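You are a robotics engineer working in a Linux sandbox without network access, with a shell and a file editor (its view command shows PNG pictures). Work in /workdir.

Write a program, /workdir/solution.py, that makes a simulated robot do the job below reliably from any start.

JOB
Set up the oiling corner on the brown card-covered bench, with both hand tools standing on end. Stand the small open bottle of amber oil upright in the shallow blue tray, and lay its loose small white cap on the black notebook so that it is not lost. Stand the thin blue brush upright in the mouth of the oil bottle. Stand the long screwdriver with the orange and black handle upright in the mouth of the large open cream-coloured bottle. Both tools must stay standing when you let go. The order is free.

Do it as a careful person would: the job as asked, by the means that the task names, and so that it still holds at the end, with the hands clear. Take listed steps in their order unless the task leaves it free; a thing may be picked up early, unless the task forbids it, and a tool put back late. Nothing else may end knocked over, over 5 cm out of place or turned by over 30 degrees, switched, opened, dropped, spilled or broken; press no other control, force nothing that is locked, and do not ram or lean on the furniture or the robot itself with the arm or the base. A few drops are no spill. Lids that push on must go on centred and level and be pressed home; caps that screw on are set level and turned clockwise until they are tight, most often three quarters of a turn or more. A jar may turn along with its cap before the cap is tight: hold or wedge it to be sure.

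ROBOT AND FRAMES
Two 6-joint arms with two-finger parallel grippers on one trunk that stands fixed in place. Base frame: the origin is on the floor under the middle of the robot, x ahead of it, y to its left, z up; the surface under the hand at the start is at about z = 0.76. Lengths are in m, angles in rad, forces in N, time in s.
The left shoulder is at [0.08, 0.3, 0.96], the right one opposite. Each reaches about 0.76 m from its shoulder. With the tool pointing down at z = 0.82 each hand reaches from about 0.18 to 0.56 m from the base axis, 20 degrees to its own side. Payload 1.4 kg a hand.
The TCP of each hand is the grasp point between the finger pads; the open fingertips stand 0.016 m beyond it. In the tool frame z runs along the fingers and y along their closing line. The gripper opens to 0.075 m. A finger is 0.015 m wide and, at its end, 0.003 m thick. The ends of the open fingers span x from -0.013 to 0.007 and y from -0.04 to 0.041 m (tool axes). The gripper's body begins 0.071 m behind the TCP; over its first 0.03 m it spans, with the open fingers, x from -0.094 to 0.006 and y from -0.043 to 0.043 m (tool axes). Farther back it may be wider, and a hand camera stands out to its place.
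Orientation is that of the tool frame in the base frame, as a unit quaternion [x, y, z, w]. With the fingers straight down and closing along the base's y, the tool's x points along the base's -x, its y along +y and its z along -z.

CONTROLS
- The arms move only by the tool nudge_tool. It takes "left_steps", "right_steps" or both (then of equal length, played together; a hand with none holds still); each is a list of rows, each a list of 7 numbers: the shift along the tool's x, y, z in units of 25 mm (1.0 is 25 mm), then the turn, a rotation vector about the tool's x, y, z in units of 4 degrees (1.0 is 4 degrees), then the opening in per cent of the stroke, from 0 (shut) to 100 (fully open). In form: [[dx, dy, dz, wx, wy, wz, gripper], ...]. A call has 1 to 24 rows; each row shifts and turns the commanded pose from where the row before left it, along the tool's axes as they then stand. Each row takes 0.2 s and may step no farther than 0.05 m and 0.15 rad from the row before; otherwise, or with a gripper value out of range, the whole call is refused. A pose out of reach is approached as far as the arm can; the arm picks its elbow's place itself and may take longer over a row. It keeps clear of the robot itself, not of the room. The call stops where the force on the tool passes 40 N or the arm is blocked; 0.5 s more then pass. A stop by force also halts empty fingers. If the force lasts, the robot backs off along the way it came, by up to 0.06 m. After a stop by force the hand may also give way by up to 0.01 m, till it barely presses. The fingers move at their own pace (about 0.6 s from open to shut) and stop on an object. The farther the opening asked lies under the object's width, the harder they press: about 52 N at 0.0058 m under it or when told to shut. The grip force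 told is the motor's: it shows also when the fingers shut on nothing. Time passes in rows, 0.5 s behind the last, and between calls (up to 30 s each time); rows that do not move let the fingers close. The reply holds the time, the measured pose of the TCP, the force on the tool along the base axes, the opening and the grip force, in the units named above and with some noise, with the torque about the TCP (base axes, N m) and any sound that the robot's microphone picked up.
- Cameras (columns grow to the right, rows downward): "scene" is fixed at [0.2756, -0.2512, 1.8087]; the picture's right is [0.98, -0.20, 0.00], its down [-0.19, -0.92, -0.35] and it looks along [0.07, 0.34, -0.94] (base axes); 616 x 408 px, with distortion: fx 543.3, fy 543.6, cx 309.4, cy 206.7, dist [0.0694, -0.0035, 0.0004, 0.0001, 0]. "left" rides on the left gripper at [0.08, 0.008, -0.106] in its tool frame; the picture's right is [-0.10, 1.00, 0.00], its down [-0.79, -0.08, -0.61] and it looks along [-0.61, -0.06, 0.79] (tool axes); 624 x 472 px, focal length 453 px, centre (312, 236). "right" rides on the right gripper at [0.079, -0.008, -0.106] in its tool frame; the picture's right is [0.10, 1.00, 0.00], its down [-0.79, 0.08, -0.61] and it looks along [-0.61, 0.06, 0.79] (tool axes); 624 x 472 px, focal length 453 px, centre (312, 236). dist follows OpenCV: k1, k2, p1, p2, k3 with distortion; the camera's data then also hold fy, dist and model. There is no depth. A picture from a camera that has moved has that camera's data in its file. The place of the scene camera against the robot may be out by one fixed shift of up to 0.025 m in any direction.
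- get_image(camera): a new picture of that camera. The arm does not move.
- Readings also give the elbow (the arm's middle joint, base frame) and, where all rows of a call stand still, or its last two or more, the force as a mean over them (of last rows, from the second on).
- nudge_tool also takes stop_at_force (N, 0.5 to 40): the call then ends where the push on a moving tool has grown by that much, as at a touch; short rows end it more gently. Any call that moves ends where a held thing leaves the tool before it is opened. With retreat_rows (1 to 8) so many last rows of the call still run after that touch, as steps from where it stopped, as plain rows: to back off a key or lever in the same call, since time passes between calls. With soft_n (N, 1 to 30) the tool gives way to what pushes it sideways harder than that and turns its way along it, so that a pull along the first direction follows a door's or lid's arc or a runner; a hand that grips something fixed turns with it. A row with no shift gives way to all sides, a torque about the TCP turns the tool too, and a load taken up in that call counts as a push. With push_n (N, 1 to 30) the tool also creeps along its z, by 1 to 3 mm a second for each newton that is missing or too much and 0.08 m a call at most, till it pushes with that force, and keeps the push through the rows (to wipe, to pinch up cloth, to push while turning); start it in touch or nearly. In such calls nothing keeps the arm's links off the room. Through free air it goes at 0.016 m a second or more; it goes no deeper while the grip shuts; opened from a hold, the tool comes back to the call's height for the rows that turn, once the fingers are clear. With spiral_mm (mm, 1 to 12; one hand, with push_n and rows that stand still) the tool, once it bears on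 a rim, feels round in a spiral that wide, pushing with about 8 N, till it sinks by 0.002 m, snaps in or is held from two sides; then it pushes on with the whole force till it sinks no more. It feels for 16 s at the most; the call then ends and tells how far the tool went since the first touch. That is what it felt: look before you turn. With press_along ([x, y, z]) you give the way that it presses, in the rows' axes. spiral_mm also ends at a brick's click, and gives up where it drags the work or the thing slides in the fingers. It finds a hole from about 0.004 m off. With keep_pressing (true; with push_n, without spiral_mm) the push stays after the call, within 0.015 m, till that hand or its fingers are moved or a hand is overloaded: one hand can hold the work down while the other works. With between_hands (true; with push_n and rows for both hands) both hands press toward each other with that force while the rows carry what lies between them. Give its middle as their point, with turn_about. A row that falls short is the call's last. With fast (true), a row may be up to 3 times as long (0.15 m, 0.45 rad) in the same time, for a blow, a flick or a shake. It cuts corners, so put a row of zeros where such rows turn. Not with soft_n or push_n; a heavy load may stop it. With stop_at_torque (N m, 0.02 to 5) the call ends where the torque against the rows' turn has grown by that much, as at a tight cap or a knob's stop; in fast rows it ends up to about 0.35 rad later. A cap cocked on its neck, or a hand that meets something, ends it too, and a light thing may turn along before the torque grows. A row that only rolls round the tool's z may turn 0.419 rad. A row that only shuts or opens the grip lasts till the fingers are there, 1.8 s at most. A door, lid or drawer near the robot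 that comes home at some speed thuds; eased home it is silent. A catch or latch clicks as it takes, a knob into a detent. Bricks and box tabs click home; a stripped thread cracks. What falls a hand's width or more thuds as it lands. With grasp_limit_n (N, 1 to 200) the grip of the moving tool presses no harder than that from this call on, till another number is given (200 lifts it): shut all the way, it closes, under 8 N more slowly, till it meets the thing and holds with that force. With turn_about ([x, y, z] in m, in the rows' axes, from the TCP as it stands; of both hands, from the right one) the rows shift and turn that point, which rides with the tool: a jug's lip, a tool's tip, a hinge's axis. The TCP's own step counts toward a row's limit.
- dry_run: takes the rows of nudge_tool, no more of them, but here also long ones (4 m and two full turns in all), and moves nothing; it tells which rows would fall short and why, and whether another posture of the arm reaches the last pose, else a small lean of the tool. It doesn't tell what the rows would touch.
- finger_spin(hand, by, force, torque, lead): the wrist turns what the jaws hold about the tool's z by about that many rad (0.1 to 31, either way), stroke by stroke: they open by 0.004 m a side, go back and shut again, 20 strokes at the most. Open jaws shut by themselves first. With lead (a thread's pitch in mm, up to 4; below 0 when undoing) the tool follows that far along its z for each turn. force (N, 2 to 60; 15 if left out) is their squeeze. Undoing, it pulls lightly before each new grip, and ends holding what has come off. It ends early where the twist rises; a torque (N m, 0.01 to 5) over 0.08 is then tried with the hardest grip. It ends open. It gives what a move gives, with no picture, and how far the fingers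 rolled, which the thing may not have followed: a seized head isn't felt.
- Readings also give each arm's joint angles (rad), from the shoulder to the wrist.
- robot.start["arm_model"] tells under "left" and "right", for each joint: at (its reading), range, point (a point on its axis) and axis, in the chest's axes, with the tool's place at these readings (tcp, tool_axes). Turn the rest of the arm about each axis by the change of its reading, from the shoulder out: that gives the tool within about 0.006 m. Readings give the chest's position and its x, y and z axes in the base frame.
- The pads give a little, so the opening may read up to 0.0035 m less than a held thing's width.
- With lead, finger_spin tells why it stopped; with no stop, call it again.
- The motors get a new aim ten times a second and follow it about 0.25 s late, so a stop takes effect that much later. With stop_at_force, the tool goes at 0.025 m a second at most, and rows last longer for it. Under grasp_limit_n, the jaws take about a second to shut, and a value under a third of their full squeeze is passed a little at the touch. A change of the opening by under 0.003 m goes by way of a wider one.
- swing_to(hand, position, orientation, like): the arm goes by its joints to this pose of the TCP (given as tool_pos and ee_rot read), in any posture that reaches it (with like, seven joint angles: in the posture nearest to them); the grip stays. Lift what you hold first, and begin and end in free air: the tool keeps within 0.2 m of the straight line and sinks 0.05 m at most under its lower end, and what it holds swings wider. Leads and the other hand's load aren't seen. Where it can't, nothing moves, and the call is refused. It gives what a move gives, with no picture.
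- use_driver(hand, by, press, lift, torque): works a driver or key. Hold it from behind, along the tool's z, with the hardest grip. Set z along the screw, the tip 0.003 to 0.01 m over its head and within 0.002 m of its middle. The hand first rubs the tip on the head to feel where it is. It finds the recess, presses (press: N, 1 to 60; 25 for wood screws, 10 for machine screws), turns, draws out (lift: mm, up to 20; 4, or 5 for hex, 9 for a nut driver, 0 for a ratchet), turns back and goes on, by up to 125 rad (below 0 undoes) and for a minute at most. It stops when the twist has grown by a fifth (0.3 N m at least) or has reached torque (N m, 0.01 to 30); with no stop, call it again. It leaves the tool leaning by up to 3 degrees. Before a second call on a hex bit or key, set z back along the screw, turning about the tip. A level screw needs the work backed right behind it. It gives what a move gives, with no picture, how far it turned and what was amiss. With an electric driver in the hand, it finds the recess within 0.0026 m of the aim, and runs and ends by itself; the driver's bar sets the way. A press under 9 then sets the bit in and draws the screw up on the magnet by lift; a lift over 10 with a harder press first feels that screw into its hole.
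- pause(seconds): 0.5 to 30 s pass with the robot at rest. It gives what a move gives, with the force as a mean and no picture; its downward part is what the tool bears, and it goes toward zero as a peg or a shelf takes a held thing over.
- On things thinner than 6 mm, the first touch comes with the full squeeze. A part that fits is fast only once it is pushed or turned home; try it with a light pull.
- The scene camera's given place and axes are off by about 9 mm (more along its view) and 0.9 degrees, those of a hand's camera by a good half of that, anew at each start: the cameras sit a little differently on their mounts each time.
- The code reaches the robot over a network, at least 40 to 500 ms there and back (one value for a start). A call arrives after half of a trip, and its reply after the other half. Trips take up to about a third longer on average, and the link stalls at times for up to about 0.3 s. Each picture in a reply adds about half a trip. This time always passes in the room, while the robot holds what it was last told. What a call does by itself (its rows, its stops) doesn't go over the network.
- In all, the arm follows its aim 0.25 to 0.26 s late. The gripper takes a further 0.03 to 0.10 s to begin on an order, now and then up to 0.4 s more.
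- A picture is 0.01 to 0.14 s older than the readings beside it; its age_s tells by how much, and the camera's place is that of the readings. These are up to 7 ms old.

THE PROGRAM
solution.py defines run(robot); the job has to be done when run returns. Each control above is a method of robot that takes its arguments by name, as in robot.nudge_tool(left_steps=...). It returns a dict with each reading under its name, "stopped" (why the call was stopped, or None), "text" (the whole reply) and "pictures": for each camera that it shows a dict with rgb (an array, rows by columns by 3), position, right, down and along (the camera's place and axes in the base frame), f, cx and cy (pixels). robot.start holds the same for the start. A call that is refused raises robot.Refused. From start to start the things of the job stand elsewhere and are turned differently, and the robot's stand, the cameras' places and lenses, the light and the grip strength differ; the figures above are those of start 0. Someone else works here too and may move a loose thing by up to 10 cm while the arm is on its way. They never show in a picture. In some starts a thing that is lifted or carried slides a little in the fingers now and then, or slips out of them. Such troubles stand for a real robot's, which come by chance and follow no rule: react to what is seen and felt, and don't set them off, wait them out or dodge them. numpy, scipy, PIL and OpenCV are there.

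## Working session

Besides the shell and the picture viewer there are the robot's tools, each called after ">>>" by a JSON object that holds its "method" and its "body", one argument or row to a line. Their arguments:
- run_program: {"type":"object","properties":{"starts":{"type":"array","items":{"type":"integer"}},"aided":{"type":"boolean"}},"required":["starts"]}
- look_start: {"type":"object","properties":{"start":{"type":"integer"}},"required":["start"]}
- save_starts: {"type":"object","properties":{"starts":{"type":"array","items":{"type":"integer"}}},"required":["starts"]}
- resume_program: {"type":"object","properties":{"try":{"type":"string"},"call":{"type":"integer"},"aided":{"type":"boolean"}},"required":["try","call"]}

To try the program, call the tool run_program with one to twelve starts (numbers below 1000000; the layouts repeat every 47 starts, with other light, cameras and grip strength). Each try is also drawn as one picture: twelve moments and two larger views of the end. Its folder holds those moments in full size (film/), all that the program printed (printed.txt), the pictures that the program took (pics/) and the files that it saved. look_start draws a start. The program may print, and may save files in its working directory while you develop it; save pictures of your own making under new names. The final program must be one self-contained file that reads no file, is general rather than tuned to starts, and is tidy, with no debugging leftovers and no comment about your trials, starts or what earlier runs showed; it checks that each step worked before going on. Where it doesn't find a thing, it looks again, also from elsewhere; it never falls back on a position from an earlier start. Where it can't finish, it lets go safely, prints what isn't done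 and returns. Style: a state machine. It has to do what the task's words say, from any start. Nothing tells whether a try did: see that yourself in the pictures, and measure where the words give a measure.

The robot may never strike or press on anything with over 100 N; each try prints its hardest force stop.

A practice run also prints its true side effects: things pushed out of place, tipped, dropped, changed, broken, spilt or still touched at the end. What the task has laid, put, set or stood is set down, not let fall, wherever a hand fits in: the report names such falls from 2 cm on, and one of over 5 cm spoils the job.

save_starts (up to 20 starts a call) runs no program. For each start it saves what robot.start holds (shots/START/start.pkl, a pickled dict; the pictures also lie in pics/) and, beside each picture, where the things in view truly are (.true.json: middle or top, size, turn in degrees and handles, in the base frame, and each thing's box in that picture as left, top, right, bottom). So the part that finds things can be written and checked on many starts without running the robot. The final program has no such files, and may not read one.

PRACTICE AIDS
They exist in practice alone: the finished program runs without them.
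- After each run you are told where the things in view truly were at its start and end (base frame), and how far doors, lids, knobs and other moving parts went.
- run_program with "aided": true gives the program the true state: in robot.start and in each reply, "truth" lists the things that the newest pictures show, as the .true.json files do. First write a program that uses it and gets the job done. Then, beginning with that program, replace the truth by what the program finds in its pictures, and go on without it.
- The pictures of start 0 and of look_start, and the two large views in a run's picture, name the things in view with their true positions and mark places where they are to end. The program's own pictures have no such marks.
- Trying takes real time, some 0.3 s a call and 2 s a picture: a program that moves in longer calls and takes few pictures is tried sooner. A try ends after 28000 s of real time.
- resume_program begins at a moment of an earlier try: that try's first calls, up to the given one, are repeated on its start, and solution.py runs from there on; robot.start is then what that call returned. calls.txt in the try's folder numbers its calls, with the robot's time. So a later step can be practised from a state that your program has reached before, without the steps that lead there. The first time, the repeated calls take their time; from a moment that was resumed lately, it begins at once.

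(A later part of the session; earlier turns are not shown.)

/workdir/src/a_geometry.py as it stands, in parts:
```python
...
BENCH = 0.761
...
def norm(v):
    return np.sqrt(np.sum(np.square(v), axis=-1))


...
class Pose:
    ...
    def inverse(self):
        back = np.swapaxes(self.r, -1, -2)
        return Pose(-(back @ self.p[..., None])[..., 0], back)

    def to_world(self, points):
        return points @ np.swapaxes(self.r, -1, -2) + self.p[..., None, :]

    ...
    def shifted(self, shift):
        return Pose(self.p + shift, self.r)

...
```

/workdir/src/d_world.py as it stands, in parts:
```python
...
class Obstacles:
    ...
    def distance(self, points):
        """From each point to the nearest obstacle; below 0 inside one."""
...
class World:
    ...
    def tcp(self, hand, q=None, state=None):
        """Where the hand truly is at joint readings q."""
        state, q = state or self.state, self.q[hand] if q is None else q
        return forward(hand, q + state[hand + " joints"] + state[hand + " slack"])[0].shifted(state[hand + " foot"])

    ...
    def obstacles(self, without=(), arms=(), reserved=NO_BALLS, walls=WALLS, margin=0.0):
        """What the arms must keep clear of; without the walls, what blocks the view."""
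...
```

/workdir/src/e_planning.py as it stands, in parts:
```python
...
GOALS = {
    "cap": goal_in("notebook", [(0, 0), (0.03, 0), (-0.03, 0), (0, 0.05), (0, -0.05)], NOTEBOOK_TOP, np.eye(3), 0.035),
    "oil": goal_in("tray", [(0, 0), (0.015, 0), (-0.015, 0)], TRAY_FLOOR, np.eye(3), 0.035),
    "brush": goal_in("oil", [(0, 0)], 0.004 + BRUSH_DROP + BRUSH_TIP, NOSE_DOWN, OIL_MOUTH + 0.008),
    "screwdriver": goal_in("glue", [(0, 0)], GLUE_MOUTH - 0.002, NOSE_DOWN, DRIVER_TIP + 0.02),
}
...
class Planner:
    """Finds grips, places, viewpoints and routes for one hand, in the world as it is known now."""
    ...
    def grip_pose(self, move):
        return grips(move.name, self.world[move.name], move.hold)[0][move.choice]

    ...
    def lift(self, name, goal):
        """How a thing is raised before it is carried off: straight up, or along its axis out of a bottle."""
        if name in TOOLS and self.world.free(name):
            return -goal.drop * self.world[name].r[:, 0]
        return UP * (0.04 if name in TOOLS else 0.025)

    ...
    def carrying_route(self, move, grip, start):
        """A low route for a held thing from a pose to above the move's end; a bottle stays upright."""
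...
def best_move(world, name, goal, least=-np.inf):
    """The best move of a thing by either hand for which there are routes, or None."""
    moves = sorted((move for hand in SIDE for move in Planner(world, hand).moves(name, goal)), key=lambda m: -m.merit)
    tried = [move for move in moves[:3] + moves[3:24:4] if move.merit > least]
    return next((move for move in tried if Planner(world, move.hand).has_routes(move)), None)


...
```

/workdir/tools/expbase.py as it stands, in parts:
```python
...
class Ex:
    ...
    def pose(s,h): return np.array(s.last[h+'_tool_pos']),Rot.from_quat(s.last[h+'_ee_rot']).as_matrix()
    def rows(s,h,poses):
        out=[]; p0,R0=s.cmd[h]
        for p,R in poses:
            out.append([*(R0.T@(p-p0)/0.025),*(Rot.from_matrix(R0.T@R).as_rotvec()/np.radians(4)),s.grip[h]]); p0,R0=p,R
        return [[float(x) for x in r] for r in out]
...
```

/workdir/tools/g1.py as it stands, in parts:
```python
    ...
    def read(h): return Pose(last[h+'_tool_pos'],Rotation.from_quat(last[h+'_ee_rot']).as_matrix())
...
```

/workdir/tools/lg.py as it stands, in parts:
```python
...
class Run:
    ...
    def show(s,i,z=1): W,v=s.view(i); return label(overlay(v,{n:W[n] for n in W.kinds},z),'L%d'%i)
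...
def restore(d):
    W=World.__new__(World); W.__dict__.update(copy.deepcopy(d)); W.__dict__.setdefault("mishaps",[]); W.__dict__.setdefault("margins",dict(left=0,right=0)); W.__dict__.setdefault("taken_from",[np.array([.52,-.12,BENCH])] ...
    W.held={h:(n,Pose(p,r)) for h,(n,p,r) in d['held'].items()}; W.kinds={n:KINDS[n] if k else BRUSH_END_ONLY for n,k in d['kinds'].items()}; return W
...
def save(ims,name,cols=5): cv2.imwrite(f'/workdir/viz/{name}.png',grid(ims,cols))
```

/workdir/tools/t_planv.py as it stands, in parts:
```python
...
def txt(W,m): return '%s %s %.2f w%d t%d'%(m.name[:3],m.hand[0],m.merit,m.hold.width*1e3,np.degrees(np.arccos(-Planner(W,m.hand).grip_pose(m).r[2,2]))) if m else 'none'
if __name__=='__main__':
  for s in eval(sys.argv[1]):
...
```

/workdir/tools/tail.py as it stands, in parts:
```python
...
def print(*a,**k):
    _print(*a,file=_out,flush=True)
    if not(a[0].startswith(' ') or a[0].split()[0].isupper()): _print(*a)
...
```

```bash
cd /workdir/tools; export OMP_NUM_THREADS=1 OPENBLAS_NUM_THREADS=1; cat > t_rep.py <<'EOF'
exec(open('/workdir/tools/lg.py').read())
R=Run(sys.argv[1]); a,b=int(sys.argv[2]),int(sys.argv[3])
for e in R.log:
    if e[0]=='reply' and a<=e[1]<=b:
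        h='left' if 'left_steps' in e[2] else 'right'; rows=np.array(e[2][h+'_steps']); r=e[3]
        print('c%d'%e[1],h,len(rows),'sum',(rows[:,:3].sum(0)*25).round(1),'g%.0f'%rows[-1,6],'pos',np.array(r[h+'_tool_pos']),'F',r[h+'_ft_force'],'T',r[h+'_wrist_torque'],'w',r[h+'_width'],'q',np.degrees(r[h+'_joint angles']).round(0),(r['stopped'] or '')[:20])
EOF
python t_rep.py 027_start48 48 58; python t_rep.py 027_start56 172 178
cat > t_force.py <<'EOF'
exec(open('/workdir/tools/lg.py').read())
# force readings by state and thing
out=collections.defaultdict(list)
for d in sorted(x.split('/')[-1] for a in sys.argv[1:] for x in glob.glob('/workdir/runs/'+a+('' if 'start' in a else '*')) if glob.glob(x+'/log.pkl')):
    R=Run(d); st=None; per={}
    for e in R.log:
        if e[0]=='state': st=e; n=[v[0] for v in e[4]['held'].values()]; key=(e[2],n[0] if n else e[3])
        if e[0]=='reply' and st:
            h='left' if 'left_steps' in e[2] else 'right'; f=norm(np.array(e[3][h+'_ft_force']))
            per[key]=max(per.get(key,0),f)
    for k,f in per.items(): out[k].append((f,d))
for k in sorted(out,key=str):
    f=np.array([x[0] for x in out[k]]); print(k,len(f),np.percentile(f,[50,75,90,100]).round(0),[x[1] for x in sorted(out[k])[-2:]])
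EOF
python t_force.py 021 022 024 026 027
```

```text
c48 left 1 sum [ 3.9 10.8 -0.1] g0 pos [0.298 0.264 0.833] F [-4.9, -3.2, -0.5] T [0.0, 0.04, 0.02] w 0.027 q [ -3.  -5.   0. 146.  27.  59. -78.] 
c49 left 1 sum [-1.  -5.9  0.7] g0 pos [0.297 0.263 0.833] F [2.3, 1.5, -0.3] T [-0.07, 0.05, -0.06] w 0.027 q [ -3.  -5.   0. 147.  27.  59. -78.] 
c50 left 3 sum [10.8 -3.4 13.2] g0 pos [0.297 0.264 0.818] F [0.4, 0.5, 1.7] T [-0.07, 0.04, 0.01] w 0.0267 q [ -3.  -2.   0. 148.  23.  59. -78.] 
c51 left 3 sum [ 4.6 -2.  10.8] g0 pos [0.296 0.264 0.807] F [1.5, 0.8, 2.2] T [-0.04, 0.04, 0.03] w 0.0267 q [ -3.   0.   0. 149.  19.  59. -78.] 
c52 left 3 sum [ 4.7 -0.5  8.6] g0 pos [0.297 0.263 0.801] F [-2.6, 2.1, 8.2] T [0.0, 0.15, -0.04] w 0.0267 q [ -3.   2.   0. 150.  17.  59. -78.] 
c53 left 1 sum [1.5 0.3 2.7] g0 pos [0.297 0.263 0.8  ] F [-2.9, 0.6, 11.4] T [0.03, 0.27, 0.0] w 0.0267 q [ -3.   2.   0. 150.  17.  58. -78.] 
c54 left 1 sum [0. 0. 0.] g75 pos [0.299 0.264 0.798] F [0.6, 1.4, -0.4] T [-0.01, 0.0, 0.01] w 0.0458 q [ -3.   3.   0. 150.  15.  59. -78.] stopped in row 1 (le
c55 left 4 sum [0. 0. 0.] g75 pos [0.299 0.264 0.798] F [1.4, 0.9, 0.7] T [-0.02, 0.05, -0.01] w 0.0557 q [ -3.   3.   0. 150.  15.  58. -78.] 
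c56 left 1 sum [ 5.4 -3.7  7.4] g75 pos [0.299 0.264 0.796] F [-1.2, 2.7, 12.9] T [-0.08, 0.45, -0.12] w 0.0557 q [ -4.   3.   0. 151.  15.  58. -78.] 
c57 left 11 sum [-20.9  11.9 -60.5] g75 pos [0.292 0.281 0.846] F [0.7, -1.1, -2.1] T [0.08, 0.0, 0.03] w 0.0557 q [ -8.  -7.   0. 145.  34.  58. -83.] 
c58 left 21 sum [  44.6  209.8 -234.6] g75 pos [0.239 0.519 1.037] F [1.3, 1.7, 0.1] T [-0.03, -0.04, -0.11] w 0.0557 q [-50.  -7.   0.  98.  67.  91.   1.] 
c173 right 6 sum [-6.1 -0.5 37.3] g45 pos [ 0.387 -0.131  0.801] F [-2.7, -0.6, 2.2] T [-0.04, 0.04, -0.06] w 0.0346 q [ 30.  16.   0. 147. -30.  99.  11.] 
c175 right 3 sum [ 1.9 -0.8 14.6] g45 pos [ 0.397 -0.13   0.791] F [-1.7, 0.1, 0.6] T [-0.1, 0.1, 0.0] w 0.0346 q [ 30.  20.   0. 145. -33.  99.  11.] 
c176 right 3 sum [ 2.3  0.1 10.3] g45 pos [ 0.399 -0.128  0.785] F [-0.2, 0.7, 0.6] T [-0.01, 0.01, 0.03] w 0.0346 q [ 30.  22.   0. 144. -34.  99.  11.] stopped in row 3 (ri
c177 right 9 sum [ -1.8   1.1 -58.7] g45 pos [ 0.361 -0.139  0.826] F [1.8, 1.1, -2.9] T [0.02, -0.04, 0.04] w 0.0346 q [ 32.   6.   0. 151. -24. 101.  12.] 
c178 right 17 sum [-100.6 -466.3 -174.7] g45 pos [ 0.239 -0.518  1.039] F [1.7, -0.6, -0.6] T [-0.03, 0.02, -0.06] w 0.0346 q [-50.  -7.   0.  98.  67.  91.   1.] 
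('align', 'brush') 40 [ 9. 11. 12. 16.] ['022_start20', '027_start5']
('align', 'cap') 36 [4. 5. 6. 9.] ['027_start48', '026_start54']
('align', 'glue') 16 [10. 11. 12. 15.] ['027_start56', '027_start5']
('align', 'oil') 38 [ 6.  8. 10. 13.] ['027_start70', '026_start56']
('align', 'screwdriver') 39 [11. 12. 14. 16.] ['027_start56', '022_start24']
('carry', 'brush') 40 [ 5.  8. 11. 15.] ['022_start27', '026_start61']
('carry', 'cap') 39 [4. 5. 7. 9.] ['027_start5', '027_start14']
('carry', 'glue') 16 [ 6.  8. 13. 16.] ['027_start5', '027_start14']
('carry', 'oil') 40 [ 6.  7.  9. 12.] ['024_start31', '027_start56']
('carry', 'screwdriver') 39 [ 6.  7.  9. 15.] ['026_start54', '027_start56']
('choose', 'brush') 40 [ 7.  8.  9. 10.] ['024_start36', '027_start14']
('choose', 'cap') 40 [4. 5. 5. 7.] ['024_start34', '021_start16']
('choose', 'oil') 40 [5. 6. 8. 9.] ['027_start5', '027_start56']
('choose', 'screwdriver') 40 [ 6.  7.  9. 12.] ['022_start20', '021_start8']
('choose', None) 40 [4. 5. 6. 7.] ['027_start13', '024_start33']
('find', 'brush') 40 [ 8. 10. 12. 14.] ['026_start48', '022_start20']
('find', 'oil') 1 [12. 12. 12. 12.] ['027_start5']
('find', 'screwdriver') 40 [ 6.  8. 11. 14.] ['024_start32', '027_start13']
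('grasp', 'brush') 40 [ 6.  8.  9. 29.] ['021_start2', '026_start65']
('grasp', 'cap') 40 [ 4.  5.  6. 12.] ['021_start5', '026_start48']
('grasp', 'oil') 40 [ 6.  8. 10. 12.] ['021_start8', '027_start56']
('grasp', 'screwdriver') 39 [5. 5. 7. 8.] ['026_start65', '022_start25']
('let_go', 'brush') 40 [ 4.  5.  7. 30.] ['024_start34', '021_start6']
('let_go', 'cap') 39 [ 3.  4.  5. 24.] ['026_start54', '026_start48']
('let_go', 'glue') 16 [ 6.  9. 10. 11.] ['027_start5', '027_start14']
('let_go', 'oil') 38 [4. 5. 6. 7.] ['022_start15', '026_start54']
('let_go', 'screwdriver') 39 [5. 7. 8. 9.] ['027_start56', '026_start54']
('lower', 'brush') 40 [ 7.  9. 11. 27.] ['026_start61', '021_start6']
('lower', 'cap') 39 [ 4.  6.  9. 19.] ['027_start54', '026_start48']
('lower', 'glue') 16 [ 7. 11. 12. 15.] ['026_start56', '027_start14']
('lower', 'oil') 38 [4. 6. 7. 9.] ['024_start33', '022_start27']
('lower', 'screwdriver') 39 [ 8. 10. 12. 16.] ['021_start8', '024_start32']
('plan', 'brush') 2 [5. 6. 7. 7.] ['022_start28', '027_start5']
('plan', 'oil') 1 [8. 8. 8. 8.] ['027_start5']
('plan', 'screwdriver') 8 [4. 5. 6. 6.] ['027_start13', '024_start33']
('reach', 'brush') 40 [ 8. 10. 14. 31.] ['026_start48', '026_start65']
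('reach', 'cap') 40 [ 6.  7.  8. 22.] ['022_start28', '026_start48']
('reach', 'oil') 40 [10. 12. 15. 17.] ['026_start61', '026_start56']
('reach', 'screwdriver') 39 [ 5.  7.  9. 12.] ['027_start75', '024_start32']
('recover', 'brush') 3 [ 4.  7.  8. 10.] ['027_start56', '026_start48']
('recover', 'cap') 5 [2. 3. 3. 4.] ['024_start36', '026_start48']
('recover', 'oil') 6 [5. 6. 7. 7.] ['021_start5', '027_start5']
('recover', 'screwdriver') 3 [2. 3. 3. 3.] ['027_start14', '026_start54']
('rescue', 'brush') 1 [7. 7. 7. 7.] ['027_start5']
('rescue', 'cap') 1 [2. 2. 2. 2.] ['027_start48']
('rescue', 'glue') 1 [6. 6. 6. 6.] ['027_start70']
('rescue', 'oil') 2 [4. 4. 5. 5.] ['027_start5', '027_start54']
('rescue', 'screwdriver') 2 [1. 1. 1. 1.] ['027_start14', '027_start5']
('seat', 'screwdriver') 16 [ 8. 10. 11. 14.] ['027_start56', '027_start75']
('set_down', 'cap') 1 [13. 13. 13. 13.] ['027_start48']
('survey', 'oil') 1 [12. 12. 12. 12.] ['027_start5']
('survey', None) 40 [11. 13. 14. 16.] ['027_start54', '026_start48']
```

```bash
cd /workdir/tools; cat dev.py | head -60; cat ed.py; cat ../src/c_vision.py
```

```text
import glob,pickle,json,time,sys
def src(upto='z'): return ''.join(open(f).read() for f in sorted(glob.glob('/workdir/src/*.py')) if f.split('/')[-1][0]<=upto)
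exec(compile(src(),'/workdir/src/all','exec'))
np.set_printoptions(precision=3,suppress=True,linewidth=200)
NAMES={'bobbin tray':'tray','tally book':'notebook','lid':'cap','small oil bottle':'oil','large glue bottle':'glue','small lint brush':'brush','cross screwdriver':'screwdriver','masking tape roll':'tape','red basket':'basket'}
def truth_poses(things):
    T={}
    for t in things:
        n=NAMES.get(t['name'])
        if n and 'size' in t and not(n=='cap' and t['centre'][2]>.9): T[n]=Pose([*t['centre'][:2],t['centre'][2] if n in('brush','screwdriver') else t['foot_top_z'][0] if t['foot_top_z'][0]>.763 else BENCH],spin(2,np.radians(t['yaw'])))
    if 'brush' in T: T['brush']=T['brush']@Pose([-.0125,0,0])
    if 'tray' in T:
        p=T['tray'].p
        for n,o,y in(('tape',(-.038,-.21),0),('basket',(.157,.186),108),('shoe',(.215,-.05),10)): T.setdefault(n,Pose(p+[*o,0],spin(2,np.radians(y))))
    return T
def shot(s): return pickle.load(open(f'/workdir/shots/{s}/start.pkl','rb')),truth_poses(json.load(open(f'/workdir/shots/{s}/pics/000_scene.true.json'))['things'])
def cam_of(p): u,_,v=np.linalg.svd(np.stack([p['right'],p['down'],p['along']],1)); return Pose(p['position'],u@v)
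def grid(ims,cols=3):
    h=max(i.shape[0] for i in ims); w=max(i.shape[1] for i in ims); W=np.zeros((h*((len(ims)+cols-1)//cols),w*cols,3),np.uint8)
    for k,i in enumerate(ims): W[h*(k//cols):h*(k//cols)+i.shape[0],w*(k%cols):w*(k%cols)+i.shape[1]]=i
    return W
def overlay(v,poses,z=1,col=(0,255,0),im=None,cam=None):
    if im is None: im=cv2.resize(np.clip(v.image*(.6+.4*v.open[...,None]),0,255).astype(np.uint8)[...,::-1],None,fx=z,fy=z,interpolation=cv2.INTER_CUBIC)
    for n,P in poses.items():
        for pts,tone,c,_ in KINDS[n].outlines:
            if tone.startswith('all') or (cam or v.camera).to_local(P.to_world(pts))[:,2].min()<.02: continue
            u=(v.project(P.to_world(pts))+.5)*z-.5; cv2.polylines(im,[np.round(cv2.convexHull(u.astype(np.float32))*16).astype(np.int32)],True,col,1,cv2.LINE_AA,4)
    return im
def crop(v,poses,n,size=260,span=None,cam=None,lines=True):
    P=poses[n]; c=P.to_world(KINDS[n].points).mean(0); u=v.project(c[None])[0]; k=int((span or max(norm(KINDS[n].points-KINDS[n].points.mean(0)).max()*1.15,.03))/v.pixel_size(c)); z=size/(2*k)
    im=np.pad(overlay(v,poses if lines else {},z,cam=cam),((size,size),(size,size),(0,0))); x,y=np.clip((u*z).astype(int)+size//2,0,[im.shape[1]-size,im.shape[0]-size]); return im[y:y+size,x:x+size].copy()
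def label(im,t): cv2.putText(im,t,(2,14),0,.45,(0,255,255)); return im
def ed(f,*pairs):
    import glob
    p=glob.glob('/workdir/src/'+f+'_*.py')[0] if len(f)==1 else f; s=open(p).read()
    for a,b in zip(pairs[::2],pairs[1::2]):
        assert s.count(a)==1,(s.count(a),a); s=s.replace(a,b)
    open(p,'w').write(s)

# ------------------------------------------------------------------ vision

def ramp(value, low, high):
    """0 at low, 1 at high."""
    return np.clip((value - low) / (high - low), 0, 1)


def sample(image, pixels):
    """The image's values at pixels of any shape."""
    flat = np.clip(pixels, -9, 9999).astype(np.float32).reshape(-1, 2)
    rows = np.concatenate([flat, np.zeros((-len(flat) % 512 or 512, 2), np.float32)]).reshape(-1, 512, 2)
    values = cv2.remap(image, rows, None, cv2.INTER_LINEAR, borderMode=cv2.BORDER_REPLICATE)
    return values.reshape((-1,) + image.shape[2:])[:len(flat)].reshape(pixels.shape[:-1] + image.shape[2:])


def camera_of(picture):
    u, _, v = np.linalg.svd(np.stack([picture["right"], picture["down"], picture["along"]], 1))
    return Pose(picture["position"], u @ v)


class View:
    """One picture, freed of distortion, with maps of how far each pixel has each tone."""

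    def __init__(self, picture, camera):
        self.camera, self.focal = camera, picture["f"]
        self.lens = np.array([[picture["f"], 0, picture["cx"] - 0.5],
                              [0, picture.get("fy", picture["f"]), picture["cy"] - 0.5], [0, 0, 1]])
        image = np.asarray(picture["rgb"], np.float32)
        inside = np.ones(image.shape[:2], np.float32)
        if "dist" in picture:
            image, inside = (cv2.undistort(i, self.lens, np.array(picture["dist"], float)) for i in (image, inside))
        self.open = cv2.erode((inside > 0.99).astype(np.float32), np.ones((5, 5)), borderValue=0)
        self.image = cv2.GaussianBlur(image, (0, 0), 0.7)
        self.log = np.log(self.image + 10)
        light = self.log.mean(2)
        self.tones = {"brighter": light / 0.3, "hole": -light / 0.3}
        self.blockers, self.least_shown = None, 0.45

    def project(self, points):
        local = self.camera.to_local(points) @ self.lens.T
        return local[..., :2] / np.maximum(local[..., 2:], 1e-3)

    def pixel_size(self, point):
        return max(self.camera.to_local(point[None])[0, 2], 0.03) / self.focal

    def cover(self, points):
        """Leave out what lies behind a convex body."""
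        ahead = points[self.camera.to_local(points)[:, 2] > 0.01]
        if len(ahead) > 2:
            cv2.fillConvexPoly(self.open, cv2.convexHull(self.project(ahead).round().astype(np.int32)), 0)

    def judge_tones(self, earlier):
        """Make the tone maps, judged against the bench card's colour, and return that colour."""
        x, y = np.meshgrid(np.arange(0.2, 0.7, 0.005), np.arange(-0.35, 0.3, 0.005))
        pixels = self.project(np.c_[x.ravel(), y.ravel(), np.full(x.size, BENCH)])
        colours = sample(self.log, pixels)[sample(self.open, pixels) > 0.5]
        warm = colours[(np.abs(np.diff(colours) + 0.23) < 0.2).all(1) & (colours[:, 1] > np.log(55))]
        card = np.log([180.0, 153.0, 128.0]) if earlier is None else earlier
        if len(warm) > 150:
            colour = np.median(warm, 0)
            card = colour if earlier is None else (colour + card + (colour - card).mean()) / 2
        red, green, blue = np.moveaxis(self.log - card.astype(np.float32), -1, 0)
        light, a, b = (red + green + blue) / 3, green - red, blue - green
        self.tones.update(
            darker=np.minimum(-light, 0.8) / 0.3,
            slate=ramp(a + b, 0.2, 0.5) * ramp(light, -0.9, -0.6) * ramp(a + b, 1.5, 1.2),
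            blue=ramp(a + b, 0.3, 0.8) * ramp(light, -1.6, -1.2),
            black=ramp(light, -0.2, -0.5) * ramp(a, -0.15, 0),
            white=np.maximum(ramp(a + b, 0.12, 0.24) * ramp(light, -0.25, 0), ramp(light, 0.2, 0.4))
            * ramp(a + b, 0.55, 0.43),
            grey=ramp(a + b, 0.02, 0.17) * ramp(a + b, 0.5, 0.35),
            cream=ramp(a, 0.03, 0.09) * ramp(light, -0.5, -0.25) * ramp(b, 0.14, 0.07),
            amber=ramp(b, -0.06, -0.2) * ramp(a, -0.2, -0.1) * ramp(light, 0.25, 0.05),
            orange=ramp(a, -0.06, -0.18) * ramp(b, -0.03, -0.1) * ramp(a, -0.8, -0.6),
            red=ramp(a, -0.4, -0.8))
        self.tones["handle"] = np.minimum(self.tones["orange"] + ramp(light, -0.4, -0.8) * ramp(a + b, 0.0, 0.14), 1)
        return card

    def contrast(self, tone, inner, outer):
        """About 1 where an outline of this tone passes between the inner and the outer pixel."""
        if tone.startswith("all "):
            return sample(self.tones[tone[4:]], (inner + outer) / 2)
        if tone == "other":
            return norm(sample(self.log, inner) - sample(self.log, outer)) / 0.4
        if tone == "line":
            sides = [sample(self.tones["brighter"], p + (p - other) / 4) for p, other in ((inner, outer), (outer, inner))]
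            return 1.5 * (sample(self.tones["brighter"], (inner + outer) / 2) - 0.7 * np.maximum(*sides)
                          - 0.3 * np.minimum(*sides))
        return sample(self.tones[tone], inner) - sample(self.tones[tone], outer)

    def contours(self, kind, pose, share=1.0):
        """For each outline: tone, grain, unhidden points along it in the thing's frame, their normals in the picture."""
        for points, tone, count, grain in kind.outlines:
            placed = pose.to_world(points)
            pixels, depth = self.project(placed), np.maximum(self.camera.to_local(placed)[:, 2], 1e-3)
            first = cv2.convexHull(pixels.astype(np.float32), returnPoints=False)[:, 0]
            second = np.roll(first, -1)
            sides = pixels[second] - pixels[first]
            ends = np.r_[0, np.cumsum(norm(sides) + 1e-9)]
            places = (np.arange(int(count * share)) + 0.5) / int(count * share) * ends[-1]
            k = np.searchsorted(ends, places) - 1
            first, second, t = first[k], second[k], (places - ends[k]) / np.diff(ends)[k]
            t = (t * depth[first] / (t * depth[first] + (1 - t) * depth[second]))[:, None]
            edge = points[first] * (1 - t) + points[second] * t
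            keep = edge[:, 2] > kind.front
            if self.blockers:
                keep &= ~self.blockers.hide(self.camera.p, pose.to_world(edge))
            yield tone, max(grain, 1.4 * self.pixel_size(pose.p)), edge[keep], unit(sides[k, ::-1] * [1, -1])[keep]

    def scores(self, kind, pose, shifts, share=1.0):
        """How well a thing matches at each shift of a pose (about 0 to 1), and how much of it is in sight."""
        moves = (shifts @ self.camera.r @ self.lens.T).astype(np.float32)[:, None]
        total = seen = 0
        for tone, grain, edge, normals in self.contours(kind, pose, share):
            local, across = self.camera.to_local(pose.to_world(edge)), np.c_[normals, np.zeros(len(edge))] * grain
            inner, outer = (((local + side * across) @ self.lens.T).astype(np.float32) + moves for side in (-1, 1))
            inner, outer = (p[..., :2] / np.maximum(p[..., 2:], 1e-3) for p in (inner, outer))
            shown = sample(self.open, outer) * sample(self.open, inner)
            if tone in ("hole", "line"):
                shown = shown * ramp(unit(self.camera.p - pose.to_world(edge))[:, 2], 0.2, 0.55)
            total = total + (np.clip(self.contrast(tone, inner, outer), -0.5, 1) * shown).sum(1)
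            seen = seen + shown.sum(1)
        whole = share * sum(outline[2] for outline in kind.outlines)
        return total / np.maximum(seen, self.least_shown * whole), seen / whole

    def shown(self, kind, pose):
        return self.scores(kind, pose, np.zeros((1, 3)))[1][0]

    def evidence(self, kind, pose):
        """The score of a pose if what is out of sight counts half."""
        score, shown = self.scores(kind, pose, np.zeros((1, 3)))
        return (score * shown + (1 - shown) / 2)[0]

    def search(self, kind, pose, reach, swing, axes=np.eye(3), allowed=None):
        """The best match within reach along the first two axes and within swing about the third: score, pose."""
        size = self.pixel_size(pose.p)
        step = max(kind.grain, 1.4 * size)
        a, b = np.meshgrid(*(np.arange(-(r // step), r // step + 1) * step for r in np.broadcast_to(reach, 2)))
        shifts = np.c_[a.ravel(), b.ravel()] @ axes[:, :2].T
        if allowed is not None:
            shifts = shifts[allowed(pose.p + shifts)]
        points, tone = kind.outlines[0][:2]
        if len(shifts) > 4000 and tone not in ("darker", "hole"):
            window = np.ones((2 * min(int((kind.hollow + step) / size), 100) + 1,) * 2)
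            near = cv2.dilate(self.tones[tone.replace("all ", "")] * self.open, window)
            near = sample(near, self.project(pose.to_world(points.mean(0)[None] * UP) + shifts))
            shifts = shifts[near > 0.4]
        turn = 2 * step / kind.radius
        turns = min(swing, kind.period / 2 + turn / 2 * (kind.period > 0)) // turn
        rough = []
        for angle in np.arange(-turns, turns + 1) * turn if len(shifts) else []:
            turned = pose.moved(np.r_[0, 0, 0, axes[:, 2] * angle])
            scores = self.scores(kind, turned, shifts, 0.4 if len(shifts) > 300 else 1.0)[0]
            rough += [(scores[k], turned.shifted(shifts[k])) for k in np.argsort(-scores)[:3]]
        close = np.array([[i, j, 0] for i in range(-2, 3) for j in range(-2, 3)]) @ axes.T * step / 2
        best = (0.0, pose)
        for _, match in sorted(rough, key=lambda item: -item[0])[:8]:
            scores = self.scores(kind, match, close)[0]
            best = max(best, (float(scores.max()), match.shifted(close[scores.argmax()])), key=lambda item: item[0])
        return best

    def edges(self, kind, pose, reach):
        """Points of the outlines, their normals, and the pixels where they are seen, within reach grains."""
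        found = []
        for tone, grain, edge, normals in self.contours(kind, pose):
            if tone.startswith("all ") or not len(edge):
                continue
            wide = grain / self.pixel_size(pose.p)
            far = max(reach * wide, 2.0)
            steps, normal = np.arange(-far - 0.5, far + 0.75, 0.5), normals[:, None]
            pixels = self.project(pose.to_world(edge))[:, None] + steps[:, None] * normal
            wide = wide if tone == "line" else min(wide, 3.0)
            fits = self.contrast(tone, pixels - wide * normal, pixels + wide * normal)
            sharp = fits if tone == "line" else norm(sample(self.image, pixels + 0.75 * normal)
                                                     - sample(self.image, pixels - 0.75 * normal))
            sharp = cv2.GaussianBlur(sharp.astype(np.float32), (0, 1), wide * 0.6 if tone == "line" else 0.5)
            peak = (sharp[:, 1:-1] >= sharp[:, :-2]) & (sharp[:, 1:-1] > sharp[:, 2:]) & (fits[:, 1:-1] > 0.2)
            strength = peak * (sharp * np.minimum(fits, 0.7) * np.exp(-0.5 * (steps / far) ** 2))[:, 1:-1]
            i, k = np.arange(len(edge)), strength.argmax(1) + 1
            before, at, after = sharp[i, k - 1], sharp[i, k], sharp[i, k + 1]
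            fine = 0.25 * (before - after) / np.minimum(before - 2 * at + after, -1e-9)
            keep = (strength.max(1) > 0) & (sample(self.open, pixels[i, k]) > 0.99)
            found.append((edge[keep], normals[keep], (pixels[i, k] + fine[:, None] * normals)[keep]))
        return [np.concatenate(part) for part in zip(*found)] if found else [np.zeros((0, n)) for n in (3, 2, 2)]
```

```bash
cd /workdir; cp -r src src_027; cd tools; export OMP_NUM_THREADS=1 OPENBLAS_NUM_THREADS=1; cat > t_low.py <<'EOF'
exec(open('/workdir/tools/lg.py').read())
# worlds just before the oil is taken
def oil_worlds(pats=('021','022','024','026','027')):
    seen=set()
    for d in sorted(x.split('/')[-1] for a in pats for x in glob.glob('/workdir/runs/'+a+'*') if glob.glob(x+'/log.pkl')):
        lay=int(d[9:])%47
        if lay in seen: continue
        R=Run(d); last=None
        for s in R.S:
            if s[2]=='reach': last=s
            if s[2]=='carry' and any(v[0]=='oil' for v in s[4]['held'].values()):
                seen.add(lay); yield d,restore(last[4]); break
def path_of(W,move):
    P=Planner(W,move.hand); pose=W['oil']; grip=P.grip_pose(move).inverse()@pose
    q=P.carrying_route(move,grip,pose.shifted(P.lift('oil',move.goal)))
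    return None if q is None else (W.tcp(move.hand,q)@grip).p
def exposure(W,p):
    s=np.r_[0,norm(np.diff(p,axis=0))]; h=p[:,2]-BENCH
    ob=W.obstacles(['oil','tray'],walls=()); over=ob.distance(np.c_[p[:,:2],np.full(len(p),BENCH+.02)])<.022
    return h.max(),(s*np.maximum(h-.04,0)).sum()/.1,(s*over).sum(),s.sum()
def top(W,paths,name=''):
    im=np.full((300,330,3),255,np.uint8); f=lambda p:np.c_[(.2-p[:,1])*500,(.85-p[:,0])*500].astype(np.int32)
    for n,k in W.kinds.items():
        cv2.polylines(im,[cv2.convexHull(f(W[n].to_world(k.points)))],True,(0,0,0),1)
    for p,c in zip(paths,[(0,0,255),(0,160,0),(255,0,0)]):
        if p is not None:
            cv2.polylines(im,[f(p)],False,c,1); s=np.cumsum(np.r_[0,norm(np.diff(p[:,:2],axis=0))])
            cv2.polylines(im,[np.c_[10+s*500,295-(p[:,2]-BENCH)*300].astype(np.int32)],False,c,1)
    cv2.putText(im,name,(2,14),0,.45,(0,0,0)); return im
if __name__=='__main__':
    Ws=list(oil_worlds()); pickle.dump([(d,{k:v for k,v in [('n',0)]}) for d,_ in Ws],open('/tmp/x.pkl','wb')); ims=[]; E=[]
    for d,W in Ws:
        t=time.process_time(); m=best_move(W,'oil',GOALS['oil']); t=time.process_time()-t
        p=m and path_of(W,m)
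        if p is None: print(d,'none'); continue
        e=exposure(W,p); E.append(e+(t,)); print(d,m.hand,'w%d'%(m.hold.width*1e3),'m%.2f'%m.merit,(np.array(e)*1e3).round(0),'%.1fs'%t); ims.append(top(W,[p],d))
    print(np.mean(E,0)); save(ims[:20],'low',5)
EOF
python t_low.py
```

```text
021_start13 right w52 m1.76 [ 80. 139. 189. 482.] 1.8s
021_start16 right w22 m1.35 [169. 395. 144. 467.] 1.1s
021_start2 right w22 m1.50 [134. 166.   0. 371.] 1.7s
021_start5 right w22 m1.03 [224. 703. 140. 710.] 0.7s
021_start6 right w52 m1.77 [163. 339.   0. 426.] 1.9s
021_start8 right w22 m1.32 [112. 136.  40. 335.] 1.1s
022_start15 right w52 m1.74 [ 82. 125. 116. 473.] 1.4s
022_start19 right w22 m1.57 [153. 346. 119. 455.] 1.8s
022_start20 right w52 m1.71 [ 88. 138. 146. 481.] 1.9s
022_start21 right w22 m1.46 [111. 129.  67. 307.] 1.2s
022_start22 right w52 m1.82 [166. 427. 127. 507.] 2.0s
022_start24 right w22 m0.97 [196. 536. 115. 579.] 0.9s
022_start25 right w22 m1.30 [119. 171. 108. 338.] 1.1s
022_start26 right w22 m1.52 [161. 286. 144. 415.] 1.2s
022_start27 right w22 m1.26 [118. 162. 101. 340.] 0.8s
022_start28 right w52 m1.74 [ 98. 102.   0. 323.] 2.3s
024_start31 right w52 m1.80 [169. 313. 138. 448.] 2.2s
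024_start32 right w52 m1.73 [ 83. 110. 107. 394.] 2.1s
024_start33 right w22 m1.26 [117. 166.  62. 366.] 1.4s
024_start34 right w52 m1.77 [ 88. 155. 229. 561.] 2.2s
024_start35 right w22 m1.50 [186. 286. 169. 404.] 1.2s
024_start36 right w22 m1.35 [104. 171. 137. 360.] 1.2s
024_start37 right w22 m1.39 [196. 554. 108. 544.] 1.6s
024_start38 right w52 m1.49 [161. 435. 197. 512.] 1.2s
026_start48 right w22 m1.27 [158. 433. 143. 512.] 1.6s
026_start50 right w52 m1.85 [185. 369. 121. 457.] 2.0s
026_start54 right w22 m1.43 [115. 119.   0. 302.] 2.0s
026_start56 right w22 m0.22 [143. 249. 140. 402.] 0.6s
026_start57 right w22 m1.14 [178. 314. 173. 417.] 0.8s
026_start61 right w22 m1.18 [180. 395. 142. 463.] 2.1s
026_start65 right w52 m1.87 [ 78. 124. 223. 471.] 2.5s
026_start70 right w52 m1.83 [137. 235. 126. 405.] 2.5s
[0.139 0.273 0.118 0.438 1.574]
```

View /workdir/viz/low.png

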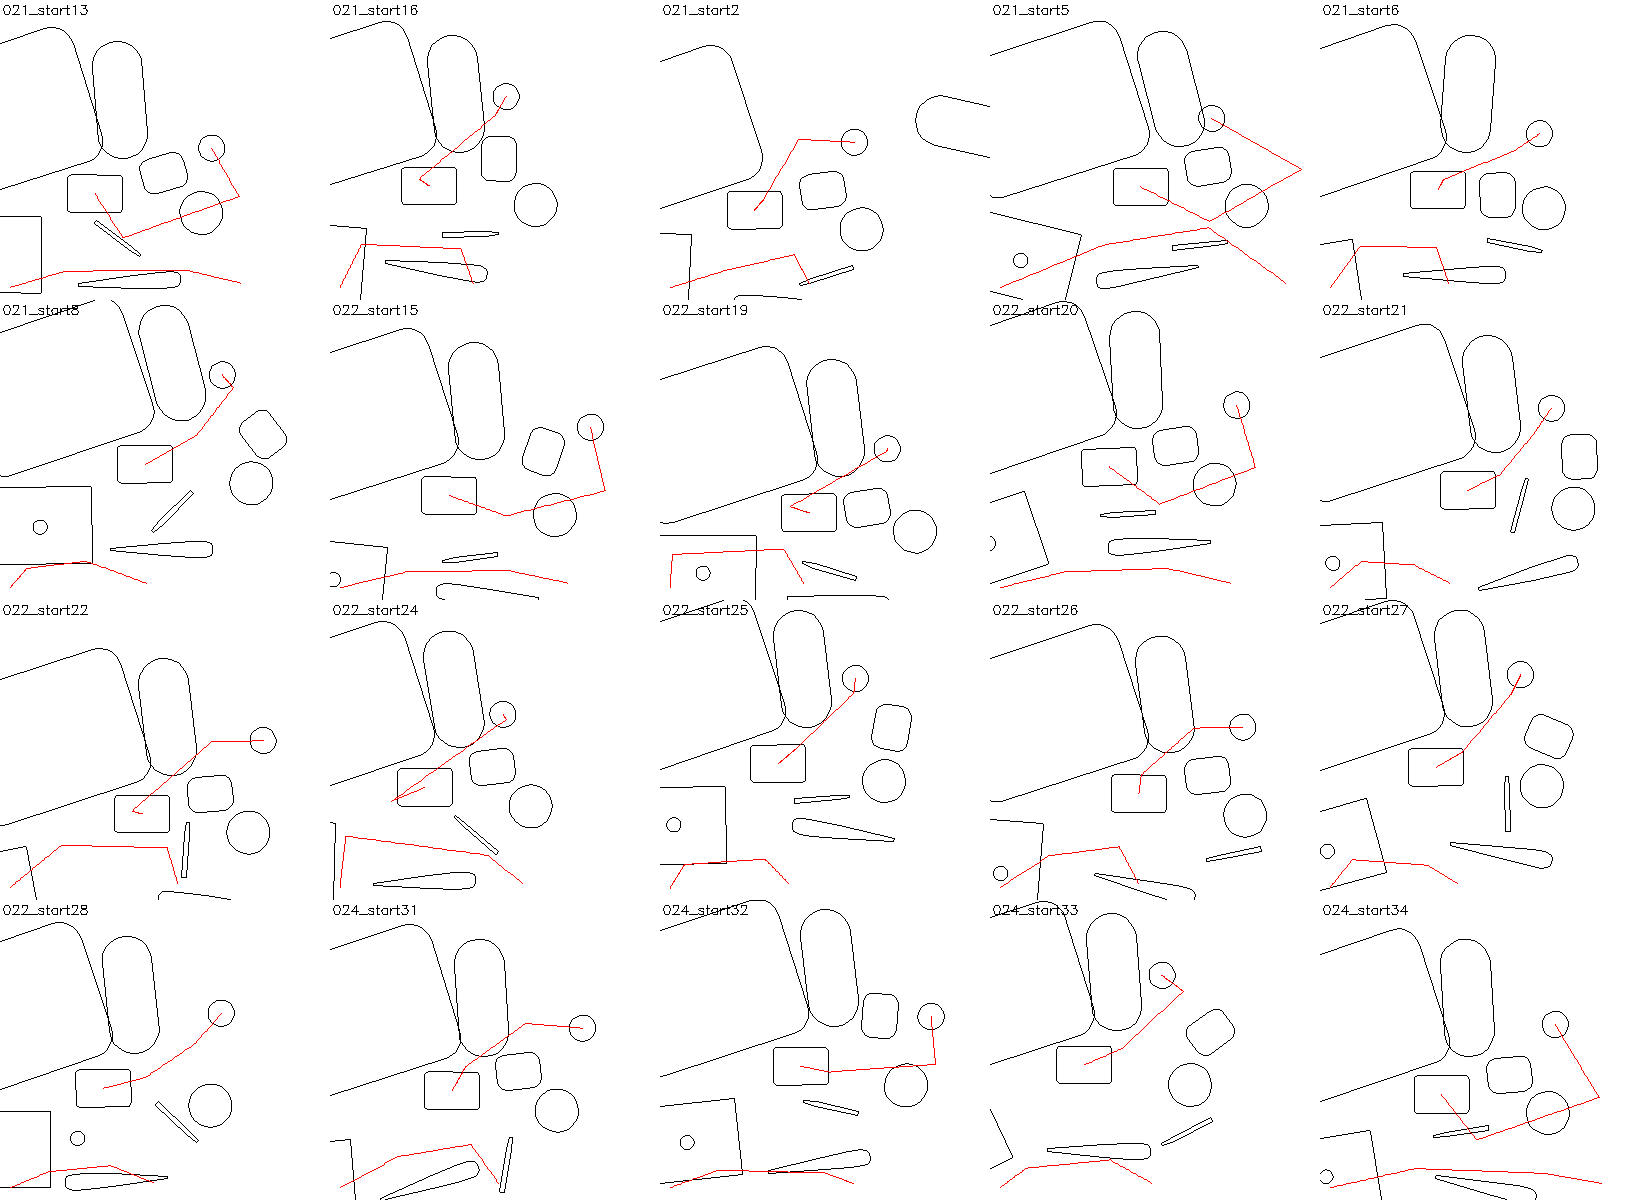

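```bash
cd /workdir/tools; export OMP_NUM_THREADS=1 OPENBLAS_NUM_THREADS=1; cat > t_by.py <<'EOF'
exec(open('/workdir/tools/lg.py').read())
for d in sorted(x.split('/')[-1] for a in sys.argv[1:] for x in glob.glob('/workdir/runs/'+a+('' if 'start' in a else '*')) if glob.glob(x+'/log.pkl')):
    R=Run(d); s=[s for s in R.S if s[2]=='plan'][0]; W=restore(s[4]); t=W['tray'].p; out=[]
    for n,o,y in(('tape',(-.038,-.21),None),('basket',(.157,.186),108),('shoe',(.215,-.05),10)):
        if n not in W.kinds: out.append(n+' MISSING'); continue
        e=(W[n].p-t)[:2]-o; yaw=0 if y is None else (np.degrees(np.arctan2(W[n].r[1,0],W[n].r[0,0]))-y+90)%180-90
        out.append('%s %s %3.0f%s'%(n,(e*1e3).round(0),yaw,' BAD' if norm(e)>.03 or abs(yaw)>20 else ''))
    print(d,*out,sep=' | ')
EOF
python t_by.py 017 021 022 023 024 026 027
```

```text
017_start11 | tape [1. 1.]   0 | basket [-2.  1.]   0 | shoe [-28.   1.]  -4
017_start14 | tape [ 0. -2.]   0 | basket [-0. -1.]  -0 | shoe [-26.  -4.]  -4
017_start17 | tape [-1. -1.]   0 | basket [ 2. -0.]  -0 | shoe [-19.  -7.]  -3
017_start23 | tape [-1.  0.]   0 | basket [ 1. -2.]  -1 | shoe [-25.  -5.]  -7
017_start3 | tape [0. 1.]   0 | basket [ 2. -0.]  -0 | shoe [-28.   1.]  -5
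017_start9 | tape [ 1. -0.]   0 | basket [-0. -0.]   0 | shoe [-21.  -7.]  -5
021_start13 | tape [-0. -2.]   0 | basket [-0.  1.]  -0 | shoe [-27.  -0.]  -6
021_start16 | tape [ 0. -2.]   0 | basket [-5.  1.]  -1 | shoe [-30.  -3.]  -3
021_start2 | tape [-1. -4.]   0 | basket [-5.  1.]   0 | shoe [ -51. -387.]  69 BAD
021_start5 | tape [-0. -2.]   0 | basket [-2. -2.]  -0 | shoe [-19. -11.]   5
021_start6 | tape [ 2. -2.]   0 | basket [-5.  1.]   1 | shoe [-23. -10.] -14
021_start8 | tape [ 0. -2.]   0 | basket [-4. -0.]   1 | shoe [-13.  -3.]   5
022_start15 | tape [-1. -1.]   0 | basket [ 1. -2.]  -0 | shoe [-26.  -5.]  -5
022_start19 | tape [ 1. -2.]   0 | basket [ 1. -0.]  -0 | shoe [-24.  -2.]  -4
022_start20 | tape [ 2. -2.]   0 | basket [-3.  1.]   0 | shoe [-21.  -7.]  -7
022_start21 | tape [ 1. -0.]   0 | basket [-2.  2.]   0 | shoe [-22.   2.]  -3
022_start22 | tape [ 0. -2.]   0 | basket [-3. -1.]   0 | shoe [-21.  -0.]  -3
022_start24 | tape [ 0. -1.]   0 | basket [-2. -3.]   0 | shoe [-20.  -8.]  -1
022_start25 | tape [ 2. -2.]   0 | basket [-1.  1.]   0 | shoe [-26.   1.]  -4
022_start26 | tape [-6. -3.]   0 | basket [ 4. -4.]  -0 | shoe [-17.  -3.]  -3
022_start27 | tape [ 0. -2.]   0 | basket [-1.  1.]   0 | shoe [-18.  -5.]  -3
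022_start28 | tape [ 3. -3.]   0 | basket [-6.  1.]   2 | shoe [-25.  -4.]  -3
023_start27 | tape [-0. -2.]   0 | basket [-1.  1.]   0 | shoe [-18.  -5.]  -4
023_start28 | tape [-1. -1.]   0 | basket [-1. -1.]   0 | shoe [-26.  -7.]  -4
023_start29 | tape [ 0. -1.]   0 | basket [-2.  0.]   0 | shoe [-28.  -0.]  -4
023_start30 | tape [ 3. -1.]   0 | basket [-3.  1.]   0 | shoe [-29.  -2.]  -2
024_start31 | tape [-1.  0.]   0 | basket [ 0. -1.]  -0 | shoe [-29.  -9.]  -6 BAD
024_start32 | tape [-0. -1.]   0 | basket [-0.  1.]   0 | shoe [-19.  -8.]  -3
024_start33 | tape [-2. -1.]   0 | basket [-5. -2.]  -0 | shoe [-30.  -9.]  -5 BAD
024_start34 | tape [ 0. -2.]   0 | basket [-3. -1.]   0 | shoe [-23.  -2.]  -7
024_start35 | tape [-2.  0.]   0 | basket [ 2. -1.]  -1 | shoe [-26.   0.]  -7
024_start36 | tape [-0. -1.]   0 | basket [-1. -1.]   0 | shoe [-24.  -9.]  -3
024_start37 | tape [-1. -2.]   0 | basket [-2.  1.]   0 | shoe [-23. -14.] -10
024_start38 | tape [ 1. -1.]   0 | basket [-2.  2.]   0 | shoe [-19.  -0.]  -2
026_start48 | tape [ 2. -1.]   0 | basket [-3.  1.]   1 | shoe [-23.  -3.]  -2
026_start50 | tape [ 1. -1.]   0 | basket [-1. -1.]   0 | shoe [-20.  -9.]  -1
026_start54 | tape [ 1. -1.]   0 | basket [-0. -1.]  -1 | shoe [-25.  -5.]  -4
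026_start56 | tape [-1. -2.]   0 | basket [ 1. -0.]  -0 | shoe [-26.  -2.]  -4
026_start57 | tape [-2. -1.]   0 | basket [ 0. -1.]   0 | shoe [-22.  -1.]  -3
026_start61 | tape [-1. -0.]   0 | basket [-1.  1.]   0 | shoe [-22.  -7.]  -4
026_start65 | tape [-3. -2.]   0 | basket [ 3. -3.]   0 | shoe [-18.  -2.]  -3
026_start70 | tape [ 2. -1.]   0 | basket [-4.  1.]   0 | shoe [-31.  -3.]  -4 BAD
027_start13 | tape [-0. -2.]   0 | basket [-2.  1.]   0 | shoe [-27.   0.]  -5
027_start14 | tape [-0. -2.]   0 | basket [ 0. -1.]  -0 | shoe [-26.  -4.]  -5
027_start48 | tape [ 1. -0.]   0 | basket [-1. -1.]   0 | shoe [-24.  -6.]  -2
027_start5 | tape [-1. -2.]   0 | basket [-3. -2.]  -0 | shoe [-22.  -4.]  -3
027_start54 | tape [ 1. -2.]   0 | basket [1. 0.]  -1 | shoe [-24.  -6.]  -4
027_start56 | tape [ 0. -2.]   0 | basket [1. 0.]  -0 | shoe [-26.  -1.]  -4
027_start70 | tape [ 2. -1.]   0 | basket [-3.  0.]   0 | shoe [-31.  -3.]  -3 BAD
027_start75 | tape [-2. -2.]   0 | basket [-1. -3.]  -0 | shoe [-25.  -5.]  -7
```

```bash
cd /workdir/tools; export OMP_NUM_THREADS=1 OPENBLAS_NUM_THREADS=1; ls ../shots | wc -l; ls ../shots | tr '\n' ' '; head -4 ../runs/021_start2/dev.txt; cat > /tmp/a.py <<'EOF'
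exec(open('/workdir/tools/lg.py').read())
R=Run('021_start2'); save([R.show(0,2)],'a',1)
for d in sorted(glob.glob('/workdir/runs/02[1-7]*/dev.txt')):
    l=[x for x in open(d) if 'sho!' in x]; print(d[14:25],l[0][l[0].index('sho!'):].strip() if l else None,end='; ')
EOF
python /tmp/a.py
```

```text
39
0 1 10 11 12 13 14 15 16 17 18 19 2 20 21 22 23 24 25 26 27 28 29 3 30 31 32 33 34 35 36 37 38 4 5 6 7 8 9 SURVEY None c4 t8 cpu0  
   L0 c5 s tra!0.97/0.0 bas!0.78/0.0 not!0.79/0.0 glu!0.96/0.0 oil!0.76/0.0 cap!0.96/0.0 scr!0.87/0.0 bru!0.86/0.0 tap!0.99/0.0 sho!0.78/0.0
   L1 c6 s tra+0.99/1.0 not+0.79/1.0 glu+0.99/1.0 oil+0.76/1.0 cap+0.94/1.0 scr+0.92/1.0 bru+0.93/1.0
   L2 c8 l tra+0.99/1.0
021_start13 sho!0.84/0.0; 021_start16 sho!0.86/0.0; 021_start2/ sho!0.78/0.0; 021_start5/ sho!0.81/0.0; 021_start6/ sho!0.68/0.0; 021_start8/ sho!0.72/0.0; 022_start15 sho!0.93/0.0; 022_start19 sho!0.92/0.0; 022_start20 sho!0.92/0.0; 022_start21 sho!0.83/0.0; 022_start22 sho!0.96/0.0; 022_start24 sho!0.94/0.0; 022_start25 sho!0.88/0.0; 022_start26 sho!0.81/0.0; 022_start27 sho!0.91/0.0; 022_start28 sho!0.90/0.0; 023_start27 sho!0.91/0.0; 023_start28 sho!0.90/0.0; 023_start29 sho!0.92/0.0; 023_start30 sho!0.95/0.0; 024_start31 sho!0.85/0.0; 024_start32 sho!0.91/0.0; 024_start33 sho!0.92/0.0; 024_start34 sho!0.86/0.0; 024_start35 sho!0.89/0.0; 024_start36 sho!0.90/0.0; 024_start37 sho!0.86/0.0; 024_start38 sho!0.83/0.0; 025_start25 sho!0.88/0.0; 025_start32 sho!0.91/0.0; 025_start36 sho!0.90/0.0; 025_start37 sho!0.86/0.0; 026_start48 sho!0.92/0.0; 026_start50 sho!0.94/0.0; 026_start54 sho!0.92/0.0; 026_start56 sho!0.91/0.0; 026_start57 sho!0.88/0.0; 026_start61 sho!0.86/0.0; 026_start65 sho!0.81/0.0; 026_start70 sho!0.97/0.0; 027_start13 sho!0.86/0.0; 027_start14 sho!0.90/0.0; 027_start48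 sho!0.92/0.0; 027_start5/ sho!0.82/0.0; 027_start54 sho!0.92/0.0; 027_start56 sho!0.91/0.0; 027_start70 sho!0.97/0.0; 027_start75 sho!0.96/0.0; 
```

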